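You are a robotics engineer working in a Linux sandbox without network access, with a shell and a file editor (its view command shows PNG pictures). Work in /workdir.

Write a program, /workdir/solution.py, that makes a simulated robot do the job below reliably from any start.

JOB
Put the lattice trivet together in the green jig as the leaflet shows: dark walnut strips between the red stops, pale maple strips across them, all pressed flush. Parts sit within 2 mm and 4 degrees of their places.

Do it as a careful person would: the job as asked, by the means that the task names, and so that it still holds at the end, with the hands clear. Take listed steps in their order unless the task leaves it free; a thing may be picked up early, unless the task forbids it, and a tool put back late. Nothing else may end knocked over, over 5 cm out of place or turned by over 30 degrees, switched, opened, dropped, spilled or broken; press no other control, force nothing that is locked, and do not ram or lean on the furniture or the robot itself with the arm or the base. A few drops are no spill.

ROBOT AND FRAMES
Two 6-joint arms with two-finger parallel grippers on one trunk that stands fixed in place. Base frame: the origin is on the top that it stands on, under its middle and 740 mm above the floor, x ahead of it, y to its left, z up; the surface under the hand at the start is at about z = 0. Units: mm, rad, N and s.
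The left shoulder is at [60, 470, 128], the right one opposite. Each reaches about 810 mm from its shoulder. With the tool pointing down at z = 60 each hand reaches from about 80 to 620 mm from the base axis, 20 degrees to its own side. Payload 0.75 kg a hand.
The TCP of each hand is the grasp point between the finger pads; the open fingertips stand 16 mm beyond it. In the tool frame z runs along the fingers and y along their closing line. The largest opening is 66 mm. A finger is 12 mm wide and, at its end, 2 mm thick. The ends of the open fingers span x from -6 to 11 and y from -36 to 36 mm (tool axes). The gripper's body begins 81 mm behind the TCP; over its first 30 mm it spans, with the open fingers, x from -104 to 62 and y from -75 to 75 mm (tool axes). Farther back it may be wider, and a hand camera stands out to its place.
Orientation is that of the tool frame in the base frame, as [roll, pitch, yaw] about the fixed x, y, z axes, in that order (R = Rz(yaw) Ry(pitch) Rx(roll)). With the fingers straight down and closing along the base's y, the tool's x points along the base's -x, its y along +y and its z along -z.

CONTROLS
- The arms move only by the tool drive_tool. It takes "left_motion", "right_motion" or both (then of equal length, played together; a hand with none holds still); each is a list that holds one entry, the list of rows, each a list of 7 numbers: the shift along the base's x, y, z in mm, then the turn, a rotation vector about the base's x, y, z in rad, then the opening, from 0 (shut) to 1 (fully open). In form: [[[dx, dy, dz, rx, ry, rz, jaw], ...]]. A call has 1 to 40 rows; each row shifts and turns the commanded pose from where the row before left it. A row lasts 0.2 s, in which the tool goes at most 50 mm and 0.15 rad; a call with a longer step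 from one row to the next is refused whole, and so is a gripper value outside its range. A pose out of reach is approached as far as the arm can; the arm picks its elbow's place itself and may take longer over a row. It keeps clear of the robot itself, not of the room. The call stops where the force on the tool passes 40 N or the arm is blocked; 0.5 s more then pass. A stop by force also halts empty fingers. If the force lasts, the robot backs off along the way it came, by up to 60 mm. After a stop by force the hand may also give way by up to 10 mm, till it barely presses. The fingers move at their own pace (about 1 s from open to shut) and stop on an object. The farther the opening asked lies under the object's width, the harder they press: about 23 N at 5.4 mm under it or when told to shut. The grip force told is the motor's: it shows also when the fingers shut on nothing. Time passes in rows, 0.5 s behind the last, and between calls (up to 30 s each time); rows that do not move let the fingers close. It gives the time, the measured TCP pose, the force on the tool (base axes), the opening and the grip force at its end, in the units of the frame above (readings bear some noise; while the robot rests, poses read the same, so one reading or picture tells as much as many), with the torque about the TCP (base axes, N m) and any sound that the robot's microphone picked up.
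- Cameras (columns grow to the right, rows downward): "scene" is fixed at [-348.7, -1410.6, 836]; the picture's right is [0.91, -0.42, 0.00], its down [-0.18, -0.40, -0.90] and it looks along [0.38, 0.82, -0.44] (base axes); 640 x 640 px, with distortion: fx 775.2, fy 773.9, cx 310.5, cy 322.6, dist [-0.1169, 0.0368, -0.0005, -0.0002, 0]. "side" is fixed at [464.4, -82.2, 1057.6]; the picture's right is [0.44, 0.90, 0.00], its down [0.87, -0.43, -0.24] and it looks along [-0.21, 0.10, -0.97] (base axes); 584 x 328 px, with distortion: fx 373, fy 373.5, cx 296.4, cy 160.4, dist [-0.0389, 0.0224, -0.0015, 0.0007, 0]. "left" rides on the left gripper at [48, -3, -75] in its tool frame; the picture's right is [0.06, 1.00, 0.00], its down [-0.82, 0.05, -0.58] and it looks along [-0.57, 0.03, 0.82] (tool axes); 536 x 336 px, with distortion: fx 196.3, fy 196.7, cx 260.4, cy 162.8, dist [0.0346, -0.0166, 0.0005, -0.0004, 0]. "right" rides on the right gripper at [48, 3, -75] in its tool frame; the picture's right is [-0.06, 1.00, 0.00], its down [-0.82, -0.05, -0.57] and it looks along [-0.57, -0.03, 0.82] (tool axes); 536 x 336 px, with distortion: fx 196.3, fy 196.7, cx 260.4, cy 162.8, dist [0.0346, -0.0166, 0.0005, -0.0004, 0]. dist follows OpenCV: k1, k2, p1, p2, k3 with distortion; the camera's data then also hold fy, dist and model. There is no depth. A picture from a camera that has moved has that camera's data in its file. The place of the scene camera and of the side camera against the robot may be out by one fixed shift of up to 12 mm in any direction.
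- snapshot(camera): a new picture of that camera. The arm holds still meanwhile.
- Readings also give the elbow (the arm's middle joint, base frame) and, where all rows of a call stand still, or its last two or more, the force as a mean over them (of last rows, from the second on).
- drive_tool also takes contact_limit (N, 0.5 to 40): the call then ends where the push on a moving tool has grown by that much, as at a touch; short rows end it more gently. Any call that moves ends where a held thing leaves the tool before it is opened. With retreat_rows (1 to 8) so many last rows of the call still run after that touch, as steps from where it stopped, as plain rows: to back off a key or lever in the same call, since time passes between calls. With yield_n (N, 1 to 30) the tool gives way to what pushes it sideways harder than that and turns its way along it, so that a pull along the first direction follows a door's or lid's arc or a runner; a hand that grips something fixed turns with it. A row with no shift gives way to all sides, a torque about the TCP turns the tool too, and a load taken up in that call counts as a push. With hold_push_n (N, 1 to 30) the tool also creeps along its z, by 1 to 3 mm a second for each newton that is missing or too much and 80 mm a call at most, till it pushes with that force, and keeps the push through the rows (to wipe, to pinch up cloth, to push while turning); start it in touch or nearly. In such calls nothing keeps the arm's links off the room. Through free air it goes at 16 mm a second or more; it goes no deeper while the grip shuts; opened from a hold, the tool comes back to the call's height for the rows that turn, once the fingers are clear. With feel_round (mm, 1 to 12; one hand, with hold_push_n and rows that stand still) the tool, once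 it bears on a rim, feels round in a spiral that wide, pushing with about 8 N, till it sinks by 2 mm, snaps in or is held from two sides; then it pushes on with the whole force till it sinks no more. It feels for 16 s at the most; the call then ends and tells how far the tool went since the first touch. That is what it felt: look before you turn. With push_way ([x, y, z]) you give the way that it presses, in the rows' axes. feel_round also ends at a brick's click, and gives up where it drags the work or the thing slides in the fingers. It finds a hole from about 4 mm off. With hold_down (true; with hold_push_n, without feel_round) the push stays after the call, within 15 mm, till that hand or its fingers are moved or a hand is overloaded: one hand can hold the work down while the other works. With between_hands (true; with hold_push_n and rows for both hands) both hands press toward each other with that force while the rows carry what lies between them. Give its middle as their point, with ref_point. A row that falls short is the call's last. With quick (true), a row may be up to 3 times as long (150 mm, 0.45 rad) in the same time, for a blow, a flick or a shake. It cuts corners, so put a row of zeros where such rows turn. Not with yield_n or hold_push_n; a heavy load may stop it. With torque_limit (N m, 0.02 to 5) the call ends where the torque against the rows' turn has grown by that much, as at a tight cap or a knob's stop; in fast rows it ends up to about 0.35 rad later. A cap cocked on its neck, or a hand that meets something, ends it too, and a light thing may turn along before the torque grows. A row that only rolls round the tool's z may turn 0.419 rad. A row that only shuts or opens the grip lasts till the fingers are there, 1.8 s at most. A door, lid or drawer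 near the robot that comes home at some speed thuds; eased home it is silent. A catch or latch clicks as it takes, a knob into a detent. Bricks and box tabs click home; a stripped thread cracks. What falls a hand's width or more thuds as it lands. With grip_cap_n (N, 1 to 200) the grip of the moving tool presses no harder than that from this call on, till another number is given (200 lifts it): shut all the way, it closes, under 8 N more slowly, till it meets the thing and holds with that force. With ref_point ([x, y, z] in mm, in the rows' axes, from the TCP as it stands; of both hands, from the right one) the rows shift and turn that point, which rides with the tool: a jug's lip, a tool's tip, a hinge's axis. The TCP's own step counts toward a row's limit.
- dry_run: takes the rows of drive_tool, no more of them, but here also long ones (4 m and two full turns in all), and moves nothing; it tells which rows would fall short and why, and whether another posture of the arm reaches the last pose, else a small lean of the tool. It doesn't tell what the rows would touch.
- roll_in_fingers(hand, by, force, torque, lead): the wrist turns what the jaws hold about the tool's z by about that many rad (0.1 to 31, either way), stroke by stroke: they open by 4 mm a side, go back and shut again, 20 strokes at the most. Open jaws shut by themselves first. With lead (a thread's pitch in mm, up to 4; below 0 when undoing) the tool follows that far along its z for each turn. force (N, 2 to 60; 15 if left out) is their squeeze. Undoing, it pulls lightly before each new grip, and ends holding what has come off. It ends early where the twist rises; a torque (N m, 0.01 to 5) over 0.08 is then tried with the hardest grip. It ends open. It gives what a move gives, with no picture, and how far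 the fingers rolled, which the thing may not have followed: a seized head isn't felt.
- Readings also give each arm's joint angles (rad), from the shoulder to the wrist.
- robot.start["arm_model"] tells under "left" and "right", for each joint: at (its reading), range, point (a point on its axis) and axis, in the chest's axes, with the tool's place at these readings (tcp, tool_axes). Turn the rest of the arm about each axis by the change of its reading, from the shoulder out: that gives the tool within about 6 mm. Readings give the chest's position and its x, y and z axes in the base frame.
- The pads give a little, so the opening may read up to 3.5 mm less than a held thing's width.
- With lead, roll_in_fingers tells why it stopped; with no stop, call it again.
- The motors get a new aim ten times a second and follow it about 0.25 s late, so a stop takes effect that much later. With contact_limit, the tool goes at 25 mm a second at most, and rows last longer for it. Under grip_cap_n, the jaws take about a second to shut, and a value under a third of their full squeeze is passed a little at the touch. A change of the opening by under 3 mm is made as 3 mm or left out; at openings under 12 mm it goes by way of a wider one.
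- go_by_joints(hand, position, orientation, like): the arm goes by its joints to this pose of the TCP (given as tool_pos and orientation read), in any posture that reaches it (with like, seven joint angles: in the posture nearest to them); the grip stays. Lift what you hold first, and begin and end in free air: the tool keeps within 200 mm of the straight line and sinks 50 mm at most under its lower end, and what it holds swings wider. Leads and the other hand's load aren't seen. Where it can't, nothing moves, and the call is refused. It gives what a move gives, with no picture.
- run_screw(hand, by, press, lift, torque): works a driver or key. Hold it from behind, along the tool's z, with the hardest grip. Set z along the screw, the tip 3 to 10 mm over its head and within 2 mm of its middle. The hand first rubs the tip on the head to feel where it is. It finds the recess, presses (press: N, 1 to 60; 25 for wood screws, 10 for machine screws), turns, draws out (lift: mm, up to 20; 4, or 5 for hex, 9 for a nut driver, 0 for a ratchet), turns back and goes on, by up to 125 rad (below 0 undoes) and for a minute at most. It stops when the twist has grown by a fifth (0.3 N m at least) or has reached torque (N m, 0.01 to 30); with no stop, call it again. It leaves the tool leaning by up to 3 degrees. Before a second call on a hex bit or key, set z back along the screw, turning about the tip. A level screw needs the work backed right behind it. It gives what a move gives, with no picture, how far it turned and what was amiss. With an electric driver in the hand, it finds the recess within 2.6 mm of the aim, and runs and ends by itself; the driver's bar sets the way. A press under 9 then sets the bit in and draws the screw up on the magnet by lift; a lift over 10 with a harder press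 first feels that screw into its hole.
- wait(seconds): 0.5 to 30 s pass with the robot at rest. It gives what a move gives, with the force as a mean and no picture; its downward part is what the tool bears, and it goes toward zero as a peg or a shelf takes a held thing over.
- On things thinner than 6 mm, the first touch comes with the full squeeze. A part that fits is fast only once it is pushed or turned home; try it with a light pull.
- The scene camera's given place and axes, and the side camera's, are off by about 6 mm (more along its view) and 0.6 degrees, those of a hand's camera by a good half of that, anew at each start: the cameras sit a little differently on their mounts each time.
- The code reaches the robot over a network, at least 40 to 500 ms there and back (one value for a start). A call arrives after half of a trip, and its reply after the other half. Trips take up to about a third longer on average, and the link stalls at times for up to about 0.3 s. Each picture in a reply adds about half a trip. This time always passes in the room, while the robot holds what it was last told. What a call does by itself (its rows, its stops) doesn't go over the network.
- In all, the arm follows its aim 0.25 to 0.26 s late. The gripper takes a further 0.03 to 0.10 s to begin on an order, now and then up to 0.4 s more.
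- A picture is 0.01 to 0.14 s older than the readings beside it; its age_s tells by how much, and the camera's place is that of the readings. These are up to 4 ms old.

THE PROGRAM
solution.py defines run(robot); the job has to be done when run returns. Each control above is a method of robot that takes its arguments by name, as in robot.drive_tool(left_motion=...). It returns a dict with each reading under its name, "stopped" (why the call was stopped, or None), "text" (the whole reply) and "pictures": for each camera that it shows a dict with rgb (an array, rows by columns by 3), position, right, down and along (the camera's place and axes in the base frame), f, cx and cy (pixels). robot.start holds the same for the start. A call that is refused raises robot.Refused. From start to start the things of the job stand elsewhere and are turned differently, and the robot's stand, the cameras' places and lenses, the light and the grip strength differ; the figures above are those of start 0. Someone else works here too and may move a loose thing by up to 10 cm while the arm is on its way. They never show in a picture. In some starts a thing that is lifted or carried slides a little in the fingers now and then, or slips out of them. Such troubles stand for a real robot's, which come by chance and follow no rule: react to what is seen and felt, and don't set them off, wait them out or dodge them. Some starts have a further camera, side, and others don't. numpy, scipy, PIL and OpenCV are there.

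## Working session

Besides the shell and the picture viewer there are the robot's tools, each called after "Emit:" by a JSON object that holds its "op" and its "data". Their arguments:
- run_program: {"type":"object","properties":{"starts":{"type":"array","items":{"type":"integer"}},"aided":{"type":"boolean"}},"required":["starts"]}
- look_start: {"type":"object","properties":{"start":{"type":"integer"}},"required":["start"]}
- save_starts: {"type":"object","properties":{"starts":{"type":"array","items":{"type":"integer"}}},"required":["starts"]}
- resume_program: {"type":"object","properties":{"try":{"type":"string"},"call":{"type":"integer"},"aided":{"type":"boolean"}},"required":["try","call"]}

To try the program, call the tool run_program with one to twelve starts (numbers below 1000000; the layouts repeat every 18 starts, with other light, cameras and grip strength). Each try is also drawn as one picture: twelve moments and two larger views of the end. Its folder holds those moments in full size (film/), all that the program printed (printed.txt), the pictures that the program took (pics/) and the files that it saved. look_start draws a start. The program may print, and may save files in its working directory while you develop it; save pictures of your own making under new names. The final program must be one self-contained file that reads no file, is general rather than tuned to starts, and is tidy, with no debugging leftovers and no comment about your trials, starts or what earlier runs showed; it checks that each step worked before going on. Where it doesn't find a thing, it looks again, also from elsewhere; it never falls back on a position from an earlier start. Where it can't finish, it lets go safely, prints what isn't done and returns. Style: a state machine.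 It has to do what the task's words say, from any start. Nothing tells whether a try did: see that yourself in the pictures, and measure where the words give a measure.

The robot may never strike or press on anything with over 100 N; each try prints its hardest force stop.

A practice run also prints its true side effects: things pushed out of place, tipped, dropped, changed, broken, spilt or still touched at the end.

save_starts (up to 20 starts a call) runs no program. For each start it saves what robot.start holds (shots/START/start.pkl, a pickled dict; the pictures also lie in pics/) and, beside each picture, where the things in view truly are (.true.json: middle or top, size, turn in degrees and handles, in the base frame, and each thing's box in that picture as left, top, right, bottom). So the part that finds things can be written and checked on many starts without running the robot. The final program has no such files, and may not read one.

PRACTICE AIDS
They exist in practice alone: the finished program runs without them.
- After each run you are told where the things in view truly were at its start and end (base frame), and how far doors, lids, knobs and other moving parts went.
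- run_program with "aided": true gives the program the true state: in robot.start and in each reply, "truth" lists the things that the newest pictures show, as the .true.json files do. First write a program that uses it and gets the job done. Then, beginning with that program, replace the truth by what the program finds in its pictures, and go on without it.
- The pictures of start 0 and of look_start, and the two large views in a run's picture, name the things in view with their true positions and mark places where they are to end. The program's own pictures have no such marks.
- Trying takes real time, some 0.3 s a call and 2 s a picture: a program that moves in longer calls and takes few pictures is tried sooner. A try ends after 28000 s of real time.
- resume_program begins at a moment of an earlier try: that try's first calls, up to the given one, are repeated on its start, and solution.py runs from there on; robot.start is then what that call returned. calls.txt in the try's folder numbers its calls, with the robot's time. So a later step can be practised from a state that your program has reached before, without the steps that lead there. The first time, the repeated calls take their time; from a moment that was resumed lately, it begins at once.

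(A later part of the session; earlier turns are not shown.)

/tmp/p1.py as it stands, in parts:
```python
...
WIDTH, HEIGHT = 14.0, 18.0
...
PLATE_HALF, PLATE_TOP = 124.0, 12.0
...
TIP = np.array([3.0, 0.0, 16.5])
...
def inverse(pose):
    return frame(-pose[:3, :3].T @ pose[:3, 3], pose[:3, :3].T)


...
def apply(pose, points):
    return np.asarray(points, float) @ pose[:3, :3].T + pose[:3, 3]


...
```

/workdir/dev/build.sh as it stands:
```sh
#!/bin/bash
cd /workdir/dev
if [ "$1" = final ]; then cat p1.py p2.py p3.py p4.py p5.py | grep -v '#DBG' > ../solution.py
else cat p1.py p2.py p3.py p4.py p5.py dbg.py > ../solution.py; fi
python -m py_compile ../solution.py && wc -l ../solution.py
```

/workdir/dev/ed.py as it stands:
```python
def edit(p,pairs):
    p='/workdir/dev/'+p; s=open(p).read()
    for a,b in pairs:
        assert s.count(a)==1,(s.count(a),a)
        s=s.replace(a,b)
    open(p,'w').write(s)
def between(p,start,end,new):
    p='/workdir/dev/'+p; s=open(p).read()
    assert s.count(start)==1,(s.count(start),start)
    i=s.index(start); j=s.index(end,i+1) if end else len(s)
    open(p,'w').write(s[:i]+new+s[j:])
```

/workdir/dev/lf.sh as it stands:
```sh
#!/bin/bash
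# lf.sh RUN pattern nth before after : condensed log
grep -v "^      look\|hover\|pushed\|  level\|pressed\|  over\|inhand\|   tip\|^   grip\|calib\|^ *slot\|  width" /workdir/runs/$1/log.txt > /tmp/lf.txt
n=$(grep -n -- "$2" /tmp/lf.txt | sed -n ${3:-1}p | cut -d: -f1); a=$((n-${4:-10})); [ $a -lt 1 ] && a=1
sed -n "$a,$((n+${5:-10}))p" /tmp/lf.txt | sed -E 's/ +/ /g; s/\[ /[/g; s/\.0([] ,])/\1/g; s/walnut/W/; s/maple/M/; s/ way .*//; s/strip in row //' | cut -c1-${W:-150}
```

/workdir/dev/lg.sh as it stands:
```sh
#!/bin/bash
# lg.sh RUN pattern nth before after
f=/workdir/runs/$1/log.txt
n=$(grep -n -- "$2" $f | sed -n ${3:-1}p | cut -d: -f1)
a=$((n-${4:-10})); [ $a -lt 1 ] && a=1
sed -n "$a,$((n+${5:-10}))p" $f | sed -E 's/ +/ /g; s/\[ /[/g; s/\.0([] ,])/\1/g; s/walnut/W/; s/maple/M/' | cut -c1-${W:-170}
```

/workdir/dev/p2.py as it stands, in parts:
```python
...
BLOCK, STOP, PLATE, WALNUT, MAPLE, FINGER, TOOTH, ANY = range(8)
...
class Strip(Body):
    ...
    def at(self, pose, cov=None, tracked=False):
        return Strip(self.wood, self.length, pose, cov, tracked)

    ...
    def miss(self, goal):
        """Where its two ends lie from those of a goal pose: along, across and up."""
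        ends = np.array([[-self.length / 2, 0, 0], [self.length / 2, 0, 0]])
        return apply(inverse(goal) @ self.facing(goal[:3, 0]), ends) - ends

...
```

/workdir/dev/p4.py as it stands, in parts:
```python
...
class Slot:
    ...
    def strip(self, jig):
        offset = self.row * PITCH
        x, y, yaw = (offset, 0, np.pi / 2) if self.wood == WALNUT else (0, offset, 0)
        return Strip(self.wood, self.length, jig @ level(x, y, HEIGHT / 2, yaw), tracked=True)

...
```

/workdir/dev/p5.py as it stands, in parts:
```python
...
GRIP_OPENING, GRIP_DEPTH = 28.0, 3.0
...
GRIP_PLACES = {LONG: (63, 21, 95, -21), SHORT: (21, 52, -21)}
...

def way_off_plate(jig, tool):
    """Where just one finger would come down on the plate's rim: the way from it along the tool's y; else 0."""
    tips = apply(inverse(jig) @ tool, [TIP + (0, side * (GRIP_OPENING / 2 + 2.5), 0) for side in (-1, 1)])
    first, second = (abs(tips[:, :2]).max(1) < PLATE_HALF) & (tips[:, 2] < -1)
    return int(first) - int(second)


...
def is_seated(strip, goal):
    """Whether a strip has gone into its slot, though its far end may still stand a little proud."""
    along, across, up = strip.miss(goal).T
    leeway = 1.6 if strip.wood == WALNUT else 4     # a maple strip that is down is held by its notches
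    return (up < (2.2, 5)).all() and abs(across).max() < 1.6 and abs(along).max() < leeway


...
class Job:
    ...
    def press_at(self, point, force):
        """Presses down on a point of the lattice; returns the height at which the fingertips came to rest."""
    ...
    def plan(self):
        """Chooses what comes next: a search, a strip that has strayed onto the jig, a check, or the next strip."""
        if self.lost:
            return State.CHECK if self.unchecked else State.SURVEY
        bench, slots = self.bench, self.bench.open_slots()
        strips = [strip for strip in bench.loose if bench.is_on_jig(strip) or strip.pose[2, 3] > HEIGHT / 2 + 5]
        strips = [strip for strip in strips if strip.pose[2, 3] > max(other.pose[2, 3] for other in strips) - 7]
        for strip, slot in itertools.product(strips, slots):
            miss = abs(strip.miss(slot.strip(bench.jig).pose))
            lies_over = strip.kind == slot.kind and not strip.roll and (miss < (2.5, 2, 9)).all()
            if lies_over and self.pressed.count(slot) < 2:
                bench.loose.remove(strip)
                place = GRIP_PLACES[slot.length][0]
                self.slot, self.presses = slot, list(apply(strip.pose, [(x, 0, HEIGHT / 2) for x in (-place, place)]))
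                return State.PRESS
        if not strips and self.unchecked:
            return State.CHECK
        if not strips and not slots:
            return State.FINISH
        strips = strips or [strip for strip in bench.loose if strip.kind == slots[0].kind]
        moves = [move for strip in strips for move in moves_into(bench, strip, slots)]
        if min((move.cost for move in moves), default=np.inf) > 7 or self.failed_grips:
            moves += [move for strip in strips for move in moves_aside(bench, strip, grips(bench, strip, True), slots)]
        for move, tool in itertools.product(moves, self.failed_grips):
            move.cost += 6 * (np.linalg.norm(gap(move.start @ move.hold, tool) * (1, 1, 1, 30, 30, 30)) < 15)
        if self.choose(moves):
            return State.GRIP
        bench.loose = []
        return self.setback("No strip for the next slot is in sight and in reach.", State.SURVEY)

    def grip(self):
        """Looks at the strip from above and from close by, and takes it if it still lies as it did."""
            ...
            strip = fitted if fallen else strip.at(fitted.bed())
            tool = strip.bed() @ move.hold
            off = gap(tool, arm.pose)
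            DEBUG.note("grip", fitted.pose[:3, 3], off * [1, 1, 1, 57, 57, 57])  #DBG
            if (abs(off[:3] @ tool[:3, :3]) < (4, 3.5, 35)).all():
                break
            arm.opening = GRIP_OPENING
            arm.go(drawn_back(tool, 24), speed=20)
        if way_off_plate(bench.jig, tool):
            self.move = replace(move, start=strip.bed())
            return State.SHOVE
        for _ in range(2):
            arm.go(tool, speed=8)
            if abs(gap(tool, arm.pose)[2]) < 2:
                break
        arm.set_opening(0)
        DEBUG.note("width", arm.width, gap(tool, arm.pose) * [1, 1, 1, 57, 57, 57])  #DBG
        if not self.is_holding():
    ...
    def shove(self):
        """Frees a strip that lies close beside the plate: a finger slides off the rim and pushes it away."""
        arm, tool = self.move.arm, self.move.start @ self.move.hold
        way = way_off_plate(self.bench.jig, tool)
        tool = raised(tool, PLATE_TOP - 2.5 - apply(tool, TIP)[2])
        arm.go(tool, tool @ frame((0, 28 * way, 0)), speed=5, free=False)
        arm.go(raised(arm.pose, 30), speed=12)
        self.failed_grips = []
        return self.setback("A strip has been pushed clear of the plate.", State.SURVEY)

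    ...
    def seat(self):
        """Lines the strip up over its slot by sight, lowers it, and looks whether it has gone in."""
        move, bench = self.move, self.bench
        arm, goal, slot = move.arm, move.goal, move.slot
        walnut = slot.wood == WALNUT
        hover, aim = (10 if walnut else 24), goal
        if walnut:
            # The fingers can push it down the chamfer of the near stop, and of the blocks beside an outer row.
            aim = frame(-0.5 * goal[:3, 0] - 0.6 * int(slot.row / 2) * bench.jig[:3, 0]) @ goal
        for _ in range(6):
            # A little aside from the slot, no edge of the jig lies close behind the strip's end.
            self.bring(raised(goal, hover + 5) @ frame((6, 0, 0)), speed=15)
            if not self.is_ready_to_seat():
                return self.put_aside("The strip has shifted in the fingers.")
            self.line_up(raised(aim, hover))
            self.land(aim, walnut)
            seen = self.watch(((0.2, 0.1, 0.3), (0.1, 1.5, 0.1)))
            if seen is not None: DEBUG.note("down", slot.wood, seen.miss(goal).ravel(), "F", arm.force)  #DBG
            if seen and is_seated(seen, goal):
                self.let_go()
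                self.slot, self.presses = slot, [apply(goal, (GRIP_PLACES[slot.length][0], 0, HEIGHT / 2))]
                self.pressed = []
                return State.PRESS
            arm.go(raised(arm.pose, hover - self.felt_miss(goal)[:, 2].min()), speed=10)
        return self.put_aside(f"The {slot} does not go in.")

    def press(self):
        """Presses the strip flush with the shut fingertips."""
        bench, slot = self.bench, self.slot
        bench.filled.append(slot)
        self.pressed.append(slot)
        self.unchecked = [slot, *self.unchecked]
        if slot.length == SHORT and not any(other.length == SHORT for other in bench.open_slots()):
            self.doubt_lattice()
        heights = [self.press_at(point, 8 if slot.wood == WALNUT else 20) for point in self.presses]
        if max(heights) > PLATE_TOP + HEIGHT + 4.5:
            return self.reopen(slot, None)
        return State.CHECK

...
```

```bash
cd /workdir; W=150 dev/lf.sh 026_start45 "does not go in" 1 27 0; echo; W=150 dev/lg.sh 026_start44 "in the way" 1 16 10 | grep -v look
```

```text
== PLAN t=698.2 pic=91
 move right 4 short M +2 [329.7 -236.3 9. ] 0.8 [326.1 12.6 21. ] 0.8 [-23.8 0. 13.5] roll 0
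== GRIP t=698.2 pic=91
 grip M 124 [327.7 -233.2 9.2] 1.3 sup 1 108 roll 0 like 0.86 [1, 1] truth 124 [320, -232, 9] -179 tilt 0 [0, 18]
 grip M 124 [328.7 -233.4 8.5] 1.3 sup 0.99 108 roll 0 like 0.8 [1, 0] truth 124 [320, -232, 9] -179 tilt 0 [0, 18]
== CARRY t=707.6 pic=93
 held M 124 [330.4 -206.4 67.8] 1.4 sup 0.89 95 roll 0 like 0 [1, 1] truth 124 [323, -205, 69] -180 tilt 0 [60, 79]
== SEAT t=715.2 pic=94
 held M 124 [329.7 13. 50.9] 0.4 sup 0.94 87 roll 0 like 0 [1, 1] truth 124 [324, 14, 52] 180 tilt 0 [42, 61]
 held M 124 [326.9 12. 24.2] 1 sup 1 81 roll 0 like 0 [1, 1] truth 124 [321, 14, 25] -180 tilt 1 [15, 34]
 down 4 [0.8 -0.8 2.8 0.8 -0.5 3.6] F [3.5 8.3 16.9]
 held M 124 [332.5 12. 49.5] 0.7 sup 0.97 87 roll 0 like 0 [1, 1] truth 124 [327, 13, 50] 180 tilt 0 [41, 59]
 held M 124 [326.9 11.9 24.4] 0.9 sup 1 80 roll 0 like 0 [1, 1] truth 124 [321, 14, 25] -180 tilt 1 [15, 34]
 down 4 [0.7 -0.8 3. 0.7 -0.6 3.7] F [3.1 7. 17.2]
 held M 124 [333.2 11.4 50. ] 0.7 sup 0.96 88 roll 0 like 0 [1, 1] truth 124 [327, 13, 51] 180 tilt 0 [41, 60]
 held M 124 [326.8 11.9 24.7] 0.9 sup 1 80 roll 0 like 0 [1, 1] truth 124 [321, 14, 25] -180 tilt 1 [16, 35]
 down 4 [0.7 -0.8 3.1 0.7 -0.7 4.4] F [2.5 4.3 17.3]
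 held M 124 [333. 12. 49.2] 1 sup 0.96 87 roll 0 like 0 [1, 1] truth 124 [327, 13, 50] -180 tilt 0 [41, 59]
 held M 124 [326.8 11.9 24.7] 1 sup 1 81 roll 0 like 0 [1, 1] truth 124 [321, 14, 25] -180 tilt 1 [15, 35]
 down 4 [0.7 -0.9 3. 0.7 -0.6 4.4] F [2.1 5.2 17.4]
 held M 124 [332.5 12.3 50.3] 0.7 sup 0.97 88 roll 0 like 0 [1, 1] truth 124 [327, 14, 51] 180 tilt 0 [42, 60]
 held M 124 [326.7 11.8 24.6] 0.9 sup 1 81 roll 0 like 0 [1, 1] truth 124 [321, 13, 25] -180 tilt 1 [15, 34]
 down 4 [0.5 -0.8 2.9 0.5 -0.8 4.2] F [2.9 5.1 17.8]
 held M 124 [332.2 12.9 49.9] 0.8 sup 0.95 89 roll 0 like 0 [1, 1] truth 124 [327, 14, 50] 180 tilt 0 [41, 60]
 held M 124 [326.7 11.9 24.5] 0.9 sup 1 82 roll 0 like 0 [1, 1] truth 124 [321, 13, 25] -180 tilt 1 [15, 34]
 down 4 [0.6 -0.8 2.8 0.6 -0.7 4.2] F [3.3 5.3 16. ]
 move right 12.7 None [326.4 12.8 45.3] 1 [167.3 -73.7 9. ] 90.8 [-25.7 0.1 10.9] roll 0
The short M +2 does not go in.

 over [-0.1 0.4 -1.9]
 pressed [0.8 -0.3 1.5] F [3.6 -5.1 13.9]
 pressed [1. -0.5 1.4] F [3.4 -4.7 20.1]
== CHECK t=454 pic=65
 slot4+0 M 208 [371.8 29.2 20.1] -0.1 sup 1 106 roll 0 like 0.81 [1, 1] truth 208 [371, 30, 21] 0 tilt 0 [12, 30]
 check long M strip in row +0 [0.3 0. -1.6 0.3 -0.2 -0.3]
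== PLAN t=456.2 pic=66
 move right 16.4 None [368. -112. 6.3] 179.2 [211.5 -30.6 9. ] 90 [-56.6 0. 12.5] roll 0 way [[-3, -141], [-160, -60]]
== GRIP t=461.9 pic=66
 grip M 208 [367.2 -112.1 8.7] 179.3 sup 1 176 roll 0 like 0.96 [1, 1] truth 208 [367, -112, 9] -1 tilt 0 [0, 18]
 grip [367.2 -112.1 8.7] [-4.9 -2.9 -72.1 0.8 -1.2 -0.1]
 grip M 208 [368. -112.7 9.5] 179.6 sup 1 176 roll 0 like 0.9 [1, 1] truth 208 [367, -112, 9] -1 tilt 0 [0, 18]
 grip [368. -112.7 9.5] [3.4 -2.3 -24.8 0.5 0.2 -0.1]
GRIP: something is in the way
== RECOVER t=475 pic=68
 RECOVER right 27.2 [425.4 -112.9 28.4] [-3. -1.9 11.8]
== PLAN t=477.5 pic=68
== CHECK t=477.5 pic=68
 slot4-1 M 208 [371.5 -12.6 20.9] -0.2 sup 1 52 roll 0 like 0.96 [1, 0] truth 208 [370, -12, 21] 0 tilt 0 [12, 30]
 check long M strip in row -1 [0. 0.4 0.2 0. -0.3 -0.3]
 slot4+0 M 208 [371.5 29.4 20.6] -0.2 sup 0.98 34 roll 0 like 0.93 [1, 0] truth 208 [371, 30, 21] 0 tilt 0 [12, 30]
 check long M strip in row +0 [0. 0.5 0. 0. -0.2 -0.8]
== PLAN t=480.3 pic=69
```

```bash
cd /workdir/dev; cat > /tmp/e.py <<'E'
exec(open('/workdir/dev/ed.py').read())
edit('p5.py',[
('''def way_off_plate(jig, tool):
    """Where just one finger would come down on the plate's rim: the way from it along the tool's y; else 0."""
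    tips = apply(inverse(jig) @ tool, [TIP + (0, side * (GRIP_OPENING / 2 + 2.5), 0) for side in (-1, 1)])
    first, second = (abs(tips[:, :2]).max(1) < PLATE_HALF) & (tips[:, 2] < -1)
    return int(first) - int(second)
''','''def rim_gaps(jig, tool):
    """How far outside the plate's rim the two fingertips stand when they are opened for a grip."""
    tips = apply(inverse(jig) @ tool, [TIP + (0, side * GRIP_OPENING / 2, 0) for side in (-1, 1)])
    return abs(tips[:, :2]).max(1) - PLATE_HALF
'''),
('''        if way_off_plate(bench.jig, tool):
''','''        if apply(tool, TIP)[2] < PLATE_TOP - 1 and rim_gaps(bench.jig, tool).min() < 2 + 2 * len(self.failed_grips):
'''),
('''        way = way_off_plate(self.bench.jig, tool)
''','''        way = 1 if rim_gaps(self.bench.jig, tool).argmax() else -1
'''),
('''    """Whether a strip has gone into its slot, though its far end may still stand a little proud."""
    along, across, up = strip.miss(goal).T
    leeway = 1.6 if strip.wood == WALNUT else 4     # a maple strip that is down is held by its notches
    return (up < (2.2, 5)).all() and abs(across).max() < 1.6 and abs(along).max() < leeway
''','''    """Whether a strip has gone so far into its slot that pressing will do the rest."""
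    along, across, up = strip.miss(goal).T
    # A maple strip that is half way down is held and guided by its notches.
    leeway, proud = (1.6, (2.2, 5)) if strip.wood == WALNUT else (4, 5)
    return (up < proud).all() and abs(across).max() < 1.6 and abs(along).max() < leeway


def press_points(strip):
    """The points on a strip's top where it is pressed: toward its near end and toward its far end."""
    place = GRIP_PLACES[strip.length][0]
    return list(apply(strip.pose, [(x, 0, HEIGHT / 2) for x in (-place, place)]))
'''),
('''                place = GRIP_PLACES[slot.length][0]
                self.slot, self.presses = slot, list(apply(strip.pose, [(x, 0, HEIGHT / 2) for x in (-place, place)]))
''','''                self.slot, self.presses = slot, press_points(strip)
'''),
('''                self.slot, self.presses = slot, [apply(goal, (GRIP_PLACES[slot.length][0], 0, HEIGHT / 2))]
                self.pressed = []
''','''                near, far = press_points(seen.at(goal))
                self.slot, self.presses = slot, [near, far] if seen.miss(goal)[0, 2] > 2.2 else [far]
                self.pressed = []
'''),
('''        heights = [self.press_at(point, 8 if slot.wood == WALNUT else 20) for point in self.presses]
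''','''        force = 8 if slot.wood == WALNUT else 14 + 6 * self.pressed.count(slot)
        heights = [self.press_at(point, force) for point in self.presses]
'''),
])
E
python /tmp/e.py; ./build.sh; grep -h "^   down 4" ../runs/02[5-6]*/log.txt | sed -E 's/[][]/ /g' | awk '{n=int($5+10.5)-10; c[n]++} END{for(k in c) print k, c[k]}' | sort -n | tr '\n' ';'
```

```text
1916 ../solution.py
-4 1;-3 2;-2 13;-1 50;0 14;1 4;2 3;3 6;4 1;5 1;6 3;7 3;8 2;
```

Emit:
{"op": "run_program", "data": {"starts": [101,102,103,104,105,106,107,108,109,110,111,117], "aided": true}}

```text
start 101: the program ran to its end; ended at 860 s after 558 calls; force stops 0; side effects: none; picture: runs/027_start101/film.png
truly, at the start (base frame, mm): long walnut strip middle [298.0, 96.0, 9.0], turned -173.0 degrees; long walnut strip middle [286.0, 191.0, 9.0], turned 178.0 degrees; long walnut strip middle [363.0, 234.0, 9.0], turned 177.0 degrees; short walnut strip middle [296.0, 146.0, 9.0], turned 4.0 degrees; short walnut strip middle [391.0, 315.0, 9.0], turned 17.0 degrees; long maple strip middle [321.0, -236.0, 9.0], turned 0.0 degrees; long maple strip middle [212.0, -336.0, 9.0], turned 1.0 degrees; long maple strip middle [267.0, -405.0, 9.0], turned -17.0 degrees; short maple strip middle [228.0, -277.0, 9.0], turned 5.0 degrees; short maple strip middle [408.0, -511.0, 9.0], turned 152.0 degrees; leaflet middle [567.0, -61.0, 133.0], turned -89.0 degrees; buffing cloth middle [340.0, 465.0, 21.0], its own corners [[351.0, 462.0, 1.0], [363.0, 539.0, 1.0], [267.0, 479.0, 1.0], [305.0, 345.0, 10.0]], 19% lying open
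truly, at the end (base frame, mm): long walnut strip middle [363.0, -70.0, 21.0], turned 90.0 degrees; long walnut strip middle [279.0, -70.0, 21.0], turned 90.0 degrees; long walnut strip middle [321.0, -70.0, 21.0], turned 90.0 degrees; short walnut strip middle [237.0, -70.0, 21.0], turned -90.0 degrees; short walnut strip middle [405.0, -70.0, 21.0], turned -90.0 degrees; long maple strip middle [321.0, -112.0, 21.0], turned 0.0 degrees; long maple strip middle [321.0, -70.0, 21.0], turned 180.0 degrees; long maple strip middle [321.0, -28.0, 21.0], turned 180.0 degrees; short maple strip middle [321.0, -154.0, 21.0], turned 0.0 degrees; short maple strip middle [321.0, 14.0, 21.0], turned 180.0 degrees; buffing cloth middle [340.0, 465.0, 21.0], its own corners [[351.0, 462.0, 1.0], [363.0, 539.0, 1.0], [267.0, 479.0, 1.0], [305.0, 345.0, 10.0]], 19% lying open; tread board middle [196.0, -786.0, 9.0], turned -1.0 degrees; cork rubbing block middle [466.0, 810.0, 25.0], turned -70.0 degrees
The strip has shifted in the fingers.
All ten strips lie flush in their places.

start 102: the program ran to its end; ended at 622 s after 436 calls; force stops 0; side effects: none; picture: runs/027_start102/film.png
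truly, at the start (base frame, mm): long walnut strip middle [315.0, 89.0, 9.0], turned -2.0 degrees; long walnut strip middle [233.0, 198.0, 9.0], turned 0.0 degrees; long walnut strip middle [302.0, 238.0, 9.0], turned 4.0 degrees; short walnut strip middle [305.0, 132.0, 9.0], turned -4.0 degrees; short walnut strip middle [399.0, 294.0, 9.0], turned 168.0 degrees; long maple strip middle [327.0, -241.0, 9.0], turned 5.0 degrees; long maple strip middle [348.0, -316.0, 9.0], turned 180.0 degrees; long maple strip middle [267.0, -374.0, 9.0], turned -8.0 degrees; short maple strip middle [300.0, -281.0, 9.0], turned -1.0 degrees; short maple strip middle [353.0, -464.0, 9.0], turned -42.0 degrees; leaflet middle [575.0, -37.0, 133.0], turned -89.0 degrees; buffing cloth middle [340.0, 465.0, 21.0], its own corners [[351.0, 462.0, 1.0], [363.0, 539.0, 1.0], [267.0, 479.0, 1.0], [305.0, 345.0, 10.0]], 19% lying open
truly, at the end (base frame, mm): long walnut strip middle [363.0, -70.0, 21.0], turned -90.0 degrees; long walnut strip middle [279.0, -70.0, 21.0], turned -90.0 degrees; long walnut strip middle [321.0, -70.0, 21.0], turned -90.0 degrees; short walnut strip middle [237.0, -70.0, 21.0], turned -90.0 degrees; short walnut strip middle [405.0, -70.0, 21.0], turned 90.0 degrees; long maple strip middle [321.0, -112.0, 21.0], turned 0.0 degrees; long maple strip middle [321.0, -70.0, 21.0], turned 180.0 degrees; long maple strip middle [321.0, -28.0, 21.0], turned 0.0 degrees; short maple strip middle [321.0, -154.0, 21.0], turned 0.0 degrees; short maple strip middle [320.0, 14.0, 21.0], turned 0.0 degrees; buffing cloth middle [340.0, 465.0, 21.0], its own corners [[351.0, 462.0, 1.0], [363.0, 539.0, 1.0], [267.0, 479.0, 1.0], [305.0, 345.0, 10.0]], 19% lying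 open; tread board middle [196.0, -786.0, 9.0], turned -1.0 degrees; cork rubbing block middle [466.0, 810.0, 25.0], turned -70.0 degrees
All ten strips lie flush in their places.

start 103: the program ran to its end; ended at 782 s after 497 calls; force stops 0; side effects: none; picture: runs/027_start103/film.png
truly, at the start (base frame, mm): long walnut strip middle [338.0, 143.0, 9.0], turned -8.0 degrees; long walnut strip middle [265.0, 232.0, 9.0], turned -4.0 degrees; long walnut strip middle [368.0, 282.0, 9.0], turned 5.0 degrees; short walnut strip middle [300.0, 191.0, 9.0], turned -1.0 degrees; short walnut strip middle [230.0, 362.0, 9.0], turned 32.0 degrees; long maple strip middle [315.0, -188.0, 9.0], turned 5.0 degrees; long maple strip middle [310.0, -278.0, 9.0], turned -5.0 degrees; long maple strip middle [302.0, -333.0, 9.0], turned 2.0 degrees; short maple strip middle [331.0, -235.0, 9.0], turned 3.0 degrees; short maple strip middle [315.0, -381.0, 9.0], turned -15.0 degrees; leaflet middle [566.0, -76.0, 133.0], turned -88.0 degrees; buffing cloth middle [340.0, 515.0, 21.0], its own corners [[351.0, 512.0, 1.0], [363.0, 589.0, 1.0], [267.0, 529.0, 1.0], [305.0, 395.0, 10.0]], 19% lying open
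truly, at the end (base frame, mm): long walnut strip middle [321.0, -20.0, 21.0], turned -90.0 degrees; long walnut strip middle [279.0, -20.0, 21.0], turned -90.0 degrees; long walnut strip middle [363.0, -20.0, 21.0], turned -90.0 degrees; short walnut strip middle [237.0, -20.0, 21.0], turned -90.0 degrees; short walnut strip middle [405.0, -20.0, 21.0], turned -90.0 degrees; long maple strip middle [321.0, -62.0, 21.0], turned 0.0 degrees; long maple strip middle [321.0, -20.0, 21.0], turned 0.0 degrees; long maple strip middle [321.0, 22.0, 21.0], turned 0.0 degrees; short maple strip middle [321.0, -104.0, 21.0], turned 0.0 degrees; short maple strip middle [320.0, 65.0, 21.0], turned 180.0 degrees; buffing cloth middle [340.0, 515.0, 21.0], its own corners [[351.0, 512.0, 1.0], [363.0, 589.0, 1.0], [267.0, 529.0, 1.0], [305.0, 395.0, 10.0]], 19% lying open; tread board middle [196.0, -736.0, 9.0], turned -1.0 degrees
CARRY: stopped in row 6 (left hand): the held thing left the tool; the commanded pose is now the measured one
The strip has shifted in the fingers.
All ten strips lie flush in their places.

start 104: the program ran to its end; ended at 687 s after 491 calls; force stops 0; side effects: none; picture: runs/027_start104/film.png
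truly, at the start (base frame, mm): long walnut strip middle [195.0, 92.0, 9.0], turned 2.0 degrees; long walnut strip middle [342.0, 181.0, 9.0], turned -3.0 degrees; long walnut strip middle [289.0, 221.0, 9.0], turned 0.0 degrees; short walnut strip middle [222.0, 137.0, 9.0], turned -8.0 degrees; short walnut strip middle [251.0, 300.0, 9.0], turned 162.0 degrees; long maple strip middle [311.0, -228.0, 9.0], turned 0.0 degrees; long maple strip middle [232.0, -335.0, 9.0], turned -1.0 degrees; long maple strip middle [327.0, -403.0, 9.0], turned -2.0 degrees; short maple strip middle [317.0, -300.0, 9.0], turned 3.0 degrees; short maple strip middle [231.0, -520.0, 9.0], turned 77.0 degrees; leaflet middle [563.0, -172.0, 133.0], turned -89.0 degrees; buffing cloth middle [340.0, 465.0, 21.0], its own corners [[351.0, 462.0, 1.0], [363.0, 539.0, 1.0], [267.0, 479.0, 1.0], [305.0, 345.0, 10.0]], 19% lying open
truly, at the end (base frame, mm): long walnut strip middle [363.0, -70.0, 21.0], turned -90.0 degrees; long walnut strip middle [321.0, -70.0, 21.0], turned -90.0 degrees; long walnut strip middle [279.0, -70.0, 21.0], turned -90.0 degrees; short walnut strip middle [237.0, -70.0, 21.0], turned -90.0 degrees; short walnut strip middle [405.0, -70.0, 21.0], turned 90.0 degrees; long maple strip middle [321.0, -112.0, 21.0], turned 0.0 degrees; long maple strip middle [321.0, -28.0, 21.0], turned 0.0 degrees; long maple strip middle [321.0, -70.0, 21.0], turned 0.0 degrees; short maple strip middle [321.0, -154.0, 21.0], turned 0.0 degrees; short maple strip middle [320.0, 14.0, 21.0], turned 180.0 degrees; buffing cloth middle [340.0, 465.0, 21.0], its own corners [[351.0, 462.0, 1.0], [363.0, 539.0, 1.0], [267.0, 479.0, 1.0], [305.0, 345.0, 10.0]], 19% lying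 open; leaflet middle [563.0, -172.0, 133.0], turned -89.0 degrees; tread board middle [196.0, -786.0, 9.0], turned -1.0 degrees; cork rubbing block middle [466.0, 810.0, 25.0], turned -70.0 degrees
All ten strips lie flush in their places.

start 105: the program ran to its end; ended at 819 s after 462 calls; force stops 0; side effects: none; picture: runs/027_start105/film.png
truly, at the start (base frame, mm): long walnut strip middle [189.0, 81.0, 9.0], turned 5.0 degrees; long walnut strip middle [234.0, 191.0, 9.0], turned 0.0 degrees; long walnut strip middle [219.0, 229.0, 9.0], turned 2.0 degrees; short walnut strip middle [278.0, 126.0, 9.0], turned 2.0 degrees; short walnut strip middle [300.0, 295.0, 9.0], turned 32.0 degrees; long maple strip middle [206.0, -222.0, 9.0], turned -2.0 degrees; long maple strip middle [175.0, -317.0, 9.0], turned -2.0 degrees; long maple strip middle [260.0, -355.0, 9.0], turned 0.0 degrees; short maple strip middle [326.0, -268.0, 9.0], turned 7.0 degrees; short maple strip middle [246.0, -446.0, 9.0], turned -114.0 degrees; leaflet middle [530.0, -94.0, 133.0], turned -90.0 degrees; buffing cloth middle [290.0, 465.0, 21.0], its own corners [[301.0, 462.0, 1.0], [313.0, 539.0, 1.0], [216.0, 479.0, 1.0], [255.0, 345.0, 10.0]], 19% lying open
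truly, at the end (base frame, mm): long walnut strip middle [313.0, -70.0, 21.0], turned -90.0 degrees; long walnut strip middle [229.0, -70.0, 21.0], turned -90.0 degrees; long walnut strip middle [271.0, -70.0, 21.0], turned -90.0 degrees; short walnut strip middle [187.0, -70.0, 21.0], turned -90.0 degrees; short walnut strip middle [355.0, -70.0, 21.0], turned -90.0 degrees; long maple strip middle [271.0, -112.0, 21.0], turned 0.0 degrees; long maple strip middle [271.0, -28.0, 21.0], turned -180.0 degrees; long maple strip middle [271.0, -70.0, 21.0], turned 0.0 degrees; short maple strip middle [271.0, -154.0, 21.0], turned 0.0 degrees; short maple strip middle [271.0, 14.0, 21.0], turned -180.0 degrees; buffing cloth middle [290.0, 465.0, 21.0], its own corners [[301.0, 462.0, 1.0], [313.0, 539.0, 1.0], [216.0, 479.0, 1.0], [255.0, 345.0, 10.0]], 19% lying open; tread board middle [146.0, -786.0, 9.0], turned 0.0 degrees; cork rubbing block middle [416.0, 810.0, 25.0], turned -70.0 degrees; leaflet middle [530.0, -94.0, 133.0], turned -90.0 degrees
All ten strips lie flush in their places.

start 106: the program ran to its end; ended at 781 s after 573 calls; force stops 0; side effects: none; picture: runs/027_start106/film.png
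truly, at the start (base frame, mm): long walnut strip middle [317.0, 37.0, 9.0], turned 8.0 degrees; long walnut strip middle [380.0, 133.0, 9.0], turned 3.0 degrees; long walnut strip middle [355.0, 185.0, 9.0], turned -3.0 degrees; short walnut strip middle [292.0, 87.0, 9.0], turned 2.0 degrees; short walnut strip middle [284.0, 255.0, 9.0], turned 15.0 degrees; long maple strip middle [348.0, -288.0, 9.0], turned 1.0 degrees; long maple strip middle [475.0, -381.0, 9.0], turned 2.0 degrees; long maple strip middle [348.0, -434.0, 9.0], turned 11.0 degrees; short maple strip middle [302.0, -337.0, 9.0], turned -2.0 degrees; short maple strip middle [486.0, -545.0, 9.0], turned 7.0 degrees; leaflet middle [623.0, -55.0, 133.0], turned -92.0 degrees; buffing cloth middle [390.0, 415.0, 21.0], its own corners [[401.0, 412.0, 1.0], [413.0, 489.0, 1.0], [317.0, 429.0, 1.0], [355.0, 295.0, 10.0]], 19% lying open
truly, at the end (base frame, mm): long walnut strip middle [329.0, -120.0, 21.0], turned 90.0 degrees; long walnut strip middle [371.0, -120.0, 21.0], turned -90.0 degrees; long walnut strip middle [413.0, -120.0, 21.0], turned -90.0 degrees; short walnut strip middle [287.0, -120.0, 21.0], turned -90.0 degrees; short walnut strip middle [455.0, -120.0, 21.0], turned -90.0 degrees; long maple strip middle [371.0, -162.0, 21.0], turned 0.0 degrees; long maple strip middle [371.0, -78.0, 21.0], turned 0.0 degrees; long maple strip middle [371.0, -120.0, 21.0], turned 0.0 degrees; short maple strip middle [371.0, -204.0, 21.0], turned 0.0 degrees; short maple strip middle [371.0, -36.0, 21.0], turned 0.0 degrees; buffing cloth middle [390.0, 415.0, 21.0], its own corners [[401.0, 412.0, 1.0], [413.0, 489.0, 1.0], [317.0, 429.0, 1.0], [355.0, 295.0, 10.0]], 19% lying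 open; cork rubbing block middle [516.0, 760.0, 25.0], turned -70.0 degrees; tread board middle [246.0, -836.0, 9.0], turned -1.0 degrees
The strip has shifted in the fingers.
All ten strips lie flush in their places.

start 107: the program ran to its end; ended at 658 s after 502 calls; force stops 0; side effects: none; picture: runs/027_start107/film.png
truly, at the start (base frame, mm): long walnut strip middle [290.0, 150.0, 9.0], turned -5.0 degrees; long walnut strip middle [261.0, 229.0, 9.0], turned -3.0 degrees; long walnut strip middle [242.0, 275.0, 9.0], turned -6.0 degrees; short walnut strip middle [250.0, 191.0, 9.0], turned -1.0 degrees; short walnut strip middle [173.0, 376.0, 9.0], turned 7.0 degrees; long maple strip middle [249.0, -184.0, 9.0], turned 5.0 degrees; long maple strip middle [223.0, -268.0, 9.0], turned -1.0 degrees; long maple strip middle [268.0, -326.0, 9.0], turned -4.0 degrees; short maple strip middle [224.0, -226.0, 9.0], turned -1.0 degrees; short maple strip middle [295.0, -433.0, 9.0], turned 125.0 degrees; leaflet middle [520.0, -13.0, 133.0], turned -86.0 degrees; buffing cloth middle [290.0, 515.0, 21.0], its own corners [[301.0, 512.0, 1.0], [313.0, 589.0, 1.0], [217.0, 529.0, 1.0], [255.0, 395.0, 10.0]], 19% lying open
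truly, at the end (base frame, mm): long walnut strip middle [313.0, -20.0, 21.0], turned -90.0 degrees; long walnut strip middle [271.0, -20.0, 21.0], turned -90.0 degrees; long walnut strip middle [229.0, -20.0, 21.0], turned -90.0 degrees; short walnut strip middle [187.0, -20.0, 21.0], turned -90.0 degrees; short walnut strip middle [355.0, -20.0, 21.0], turned 90.0 degrees; long maple strip middle [271.0, -62.0, 21.0], turned 0.0 degrees; long maple strip middle [271.0, -20.0, 21.0], turned 0.0 degrees; long maple strip middle [271.0, 22.0, 21.0], turned 0.0 degrees; short maple strip middle [271.0, -104.0, 21.0], turned 0.0 degrees; short maple strip middle [271.0, 64.0, 21.0], turned -180.0 degrees; buffing cloth middle [290.0, 515.0, 21.0], its own corners [[301.0, 512.0, 1.0], [313.0, 589.0, 1.0], [217.0, 529.0, 1.0], [255.0, 395.0, 10.0]], 19% lying open; tread board middle [146.0, -736.0, 9.0], turned -1.0 degrees
The strip no longer lies as it did.
All ten strips lie flush in their places.

start 108: the program ran to its end; ended at 1016 s after 670 calls; force stops 0; side effects: none; picture: runs/027_start108/film.png
truly, at the start (base frame, mm): long walnut strip middle [330.0, 139.0, 9.0], turned 0.0 degrees; long walnut strip middle [330.0, 232.0, 9.0], turned 5.0 degrees; long walnut strip middle [351.0, 292.0, 9.0], turned -1.0 degrees; short walnut strip middle [324.0, 174.0, 9.0], turned -3.0 degrees; short walnut strip middle [354.0, 354.0, 9.0], turned -9.0 degrees; long maple strip middle [328.0, -174.0, 9.0], turned 1.0 degrees; long maple strip middle [368.0, -265.0, 9.0], turned 5.0 degrees; long maple strip middle [314.0, -329.0, 9.0], turned 2.0 degrees; short maple strip middle [250.0, -223.0, 9.0], turned -180.0 degrees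; short maple strip middle [253.0, -429.0, 9.0], turned 129.0 degrees; leaflet middle [616.0, 21.0, 133.0], turned -86.0 degrees; buffing cloth middle [390.0, 515.0, 21.0], its own corners [[401.0, 512.0, 1.0], [413.0, 589.0, 1.0], [316.0, 529.0, 1.0], [355.0, 395.0, 10.0]], 19% lying open
truly, at the end (base frame, mm): long walnut strip middle [413.0, -19.0, 21.0], turned -90.0 degrees; long walnut strip middle [329.0, -19.0, 21.0], turned -90.0 degrees; long walnut strip middle [371.0, -19.0, 21.0], turned -90.0 degrees; short walnut strip middle [287.0, -20.0, 21.0], turned -90.0 degrees; short walnut strip middle [455.0, -20.0, 21.0], turned -90.0 degrees; long maple strip middle [371.0, -62.0, 21.0], turned 0.0 degrees; long maple strip middle [371.0, -20.0, 21.0], turned 0.0 degrees; long maple strip middle [371.0, 22.0, 21.0], turned 0.0 degrees; short maple strip middle [371.0, -104.0, 21.0], turned 180.0 degrees; short maple strip middle [371.0, 64.0, 21.0], turned 0.0 degrees; buffing cloth middle [390.0, 515.0, 21.0], its own corners [[401.0, 512.0, 1.0], [413.0, 589.0, 1.0], [316.0, 529.0, 1.0], [355.0, 395.0, 10.0]], 19% lying open; tread board middle [246.0, -736.0, 9.0], turned 0.0 degrees
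The strip has shifted in the fingers.
All ten strips lie flush in their places.

start 109: the program ran to its end; ended at 981 s after 599 calls; force stops 0; side effects: none; picture: runs/027_start109/film.png
truly, at the start (base frame, mm): long walnut strip middle [412.0, 144.0, 9.0], turned 1.0 degrees; long walnut strip middle [402.0, 230.0, 9.0], turned 2.0 degrees; long walnut strip middle [338.0, 289.0, 9.0], turned -2.0 degrees; short walnut strip middle [324.0, 179.0, 9.0], turned -2.0 degrees; short walnut strip middle [428.0, 343.0, 9.0], turned 11.0 degrees; long maple strip middle [231.0, -164.0, 9.0], turned -10.0 degrees; long maple strip middle [371.0, -288.0, 9.0], turned 0.0 degrees; long maple strip middle [359.0, -321.0, 9.0], turned 0.0 degrees; short maple strip middle [427.0, -186.0, 9.0], turned -11.0 degrees; short maple strip middle [269.0, -394.0, 9.0], turned 4.0 degrees; leaflet middle [631.0, -2.0, 133.0], turned -89.0 degrees; buffing cloth middle [390.0, 515.0, 21.0], its own corners [[401.0, 512.0, 1.0], [413.0, 589.0, 1.0], [316.0, 529.0, 1.0], [355.0, 395.0, 10.0]], 19% lying open
truly, at the end (base frame, mm): long walnut strip middle [371.0, -19.0, 21.0], turned -90.0 degrees; long walnut strip middle [329.0, -19.0, 21.0], turned -90.0 degrees; long walnut strip middle [413.0, -19.0, 21.0], turned -90.0 degrees; short walnut strip middle [287.0, -20.0, 21.0], turned -90.0 degrees; short walnut strip middle [455.0, -20.0, 21.0], turned -90.0 degrees; long maple strip middle [371.0, -20.0, 21.0], turned 0.0 degrees; long maple strip middle [371.0, -62.0, 21.0], turned 0.0 degrees; long maple strip middle [371.0, 22.0, 21.0], turned 0.0 degrees; short maple strip middle [371.0, -104.0, 21.0], turned 0.0 degrees; short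 maple strip middle [371.0, 64.0, 21.0], turned -180.0 degrees; buffing cloth middle [390.0, 515.0, 21.0], its own corners [[401.0, 512.0, 1.0], [413.0, 589.0, 1.0], [316.0, 529.0, 1.0], [355.0, 395.0, 10.0]], 19% lying open; tread board middle [246.0, -736.0, 9.0], turned 0.0 degrees
The strip no longer lies as it did.
The short walnut strip in row +2 is not in its place.
The short walnut strip in row +2 is not in its place.
All ten strips lie flush in their places.

start 110: the program ran to its end; ended at 670 s after 475 calls; force stops 0; side effects: none; picture: runs/027_start110/film.png
truly, at the start (base frame, mm): long walnut strip middle [188.0, 138.0, 9.0], turned 10.0 degrees; long walnut strip middle [276.0, 240.0, 9.0], turned -5.0 degrees; long walnut strip middle [226.0, 282.0, 9.0], turned -1.0 degrees; short walnut strip middle [212.0, 198.0, 9.0], turned 1.0 degrees; short walnut strip middle [304.0, 324.0, 9.0], turned 11.0 degrees; long maple strip middle [143.0, -183.0, 9.0], turned -10.0 degrees; long maple strip middle [267.0, -279.0, 9.0], turned 0.0 degrees; long maple strip middle [208.0, -340.0, 9.0], turned 0.0 degrees; short maple strip middle [175.0, -237.0, 9.0], turned -6.0 degrees; short maple strip middle [340.0, -470.0, 9.0], turned -120.0 degrees; leaflet middle [517.0, 42.0, 133.0], turned -86.0 degrees; buffing cloth middle [290.0, 515.0, 21.0], its own corners [[301.0, 512.0, 1.0], [313.0, 589.0, 1.0], [217.0, 529.0, 1.0], [255.0, 395.0, 10.0]], 19% lying open
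truly, at the end (base frame, mm): long walnut strip middle [313.0, -20.0, 21.0], turned -90.0 degrees; long walnut strip middle [271.0, -20.0, 21.0], turned -90.0 degrees; long walnut strip middle [229.0, -20.0, 21.0], turned -90.0 degrees; short walnut strip middle [187.0, -20.0, 21.0], turned -90.0 degrees; short walnut strip middle [355.0, -20.0, 21.0], turned -90.0 degrees; long maple strip middle [271.0, -20.0, 21.0], turned 0.0 degrees; long maple strip middle [270.0, -62.0, 21.0], turned 0.0 degrees; long maple strip middle [271.0, 22.0, 21.0], turned 180.0 degrees; short maple strip middle [271.0, -104.0, 21.0], turned 0.0 degrees; short maple strip middle [270.0, 64.0, 21.0], turned 0.0 degrees; buffing cloth middle [290.0, 515.0, 21.0], its own corners [[301.0, 512.0, 1.0], [313.0, 589.0, 1.0], [217.0, 529.0, 1.0], [255.0, 395.0, 10.0]], 19% lying open; tread board middle [146.0, -736.0, 9.0], turned -1.0 degrees
The strip has shifted in the fingers.
All ten strips lie flush in their places.

start 111: the program ran to its end; ended at 902 s after 578 calls; force stops 0; side effects: none; picture: runs/027_start111/film.png
truly, at the start (base frame, mm): long walnut strip middle [366.0, 39.0, 9.0], turned 0.0 degrees; long walnut strip middle [403.0, 137.0, 9.0], turned -1.0 degrees; long walnut strip middle [333.0, 191.0, 9.0], turned 3.0 degrees; short walnut strip middle [393.0, 90.0, 9.0], turned -6.0 degrees; short walnut strip middle [478.0, 258.0, 9.0], turned -1.0 degrees; long maple strip middle [301.0, -275.0, 9.0], turned -11.0 degrees; long maple strip middle [345.0, -386.0, 9.0], turned -2.0 degrees; long maple strip middle [407.0, -451.0, 9.0], turned -12.0 degrees; short maple strip middle [302.0, -347.0, 9.0], turned 2.0 degrees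; short maple strip middle [418.0, -583.0, 9.0], turned -143.0 degrees; leaflet middle [622.0, -125.0, 133.0], turned -90.0 degrees; buffing cloth middle [390.0, 415.0, 21.0], its own corners [[401.0, 412.0, 1.0], [413.0, 489.0, 1.0], [316.0, 429.0, 1.0], [355.0, 295.0, 10.0]], 19% lying open
truly, at the end (base frame, mm): long walnut strip middle [371.0, -120.0, 21.0], turned 90.0 degrees; long walnut strip middle [413.0, -120.0, 21.0], turned -90.0 degrees; long walnut strip middle [329.0, -120.0, 21.0], turned -90.0 degrees; short walnut strip middle [287.0, -120.0, 21.0], turned -90.0 degrees; short walnut strip middle [455.0, -120.0, 21.0], turned -90.0 degrees; long maple strip middle [371.0, -162.0, 21.0], turned 0.0 degrees; long maple strip middle [371.0, -120.0, 21.0], turned 0.0 degrees; long maple strip middle [371.0, -78.0, 21.0], turned 0.0 degrees; short maple strip middle [371.0, -204.0, 21.0], turned 0.0 degrees; short maple strip middle [371.0, -36.0, 21.0], turned -180.0 degrees; buffing cloth middle [390.0, 415.0, 21.0], its own corners [[401.0, 412.0, 1.0], [413.0, 489.0, 1.0], [316.0, 429.0, 1.0], [355.0, 295.0, 10.0]], 19% lying open; cork rubbing block middle [516.0, 760.0, 25.0], turned -70.0 degrees; tread board middle [246.0, -836.0, 9.0], turned 0.0 degrees
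The strip has shifted in the fingers.
All ten strips lie flush in their places.

start 117: the program ran to its end; ended at 778 s after 476 calls; force stops 0; side effects: none; picture: runs/027_start117/film.png
truly, at the start (base frame, mm): long walnut strip middle [359.0, 95.0, 9.0], turned -7.0 degrees; long walnut strip middle [290.0, 196.0, 9.0], turned -3.0 degrees; long walnut strip middle [346.0, 243.0, 9.0], turned 0.0 degrees; short walnut strip middle [335.0, 144.0, 9.0], turned 2.0 degrees; short walnut strip middle [425.0, 294.0, 9.0], turned 16.0 degrees; long maple strip middle [270.0, -217.0, 9.0], turned 0.0 degrees; long maple strip middle [342.0, -317.0, 9.0], turned -3.0 degrees; long maple strip middle [256.0, -397.0, 9.0], turned -4.0 degrees; short maple strip middle [349.0, -275.0, 9.0], turned -1.0 degrees; short maple strip middle [354.0, -471.0, 9.0], turned -167.0 degrees; leaflet middle [580.0, -114.0, 133.0], turned -89.0 degrees; buffing cloth middle [340.0, 465.0, 21.0], its own corners [[351.0, 462.0, 1.0], [363.0, 539.0, 1.0], [267.0, 479.0, 1.0], [305.0, 345.0, 10.0]], 19% lying open
truly, at the end (base frame, mm): long walnut strip middle [363.0, -70.0, 21.0], turned -90.0 degrees; long walnut strip middle [279.0, -70.0, 21.0], turned -90.0 degrees; long walnut strip middle [321.0, -70.0, 21.0], turned -90.0 degrees; short walnut strip middle [237.0, -70.0, 21.0], turned -90.0 degrees; short walnut strip middle [405.0, -70.0, 21.0], turned -90.0 degrees; long maple strip middle [321.0, -112.0, 21.0], turned 0.0 degrees; long maple strip middle [321.0, -70.0, 21.0], turned 0.0 degrees; long maple strip middle [321.0, -28.0, 21.0], turned 0.0 degrees; short maple strip middle [321.0, -154.0, 21.0], turned 0.0 degrees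; short maple strip middle [320.0, 14.0, 21.0], turned -180.0 degrees; buffing cloth middle [340.0, 465.0, 21.0], its own corners [[351.0, 462.0, 1.0], [363.0, 539.0, 1.0], [267.0, 479.0, 1.0], [305.0, 345.0, 10.0]], 19% lying open; tread board middle [196.0, -786.0, 9.0], turned -1.0 degrees
All ten strips lie flush in their places.
```

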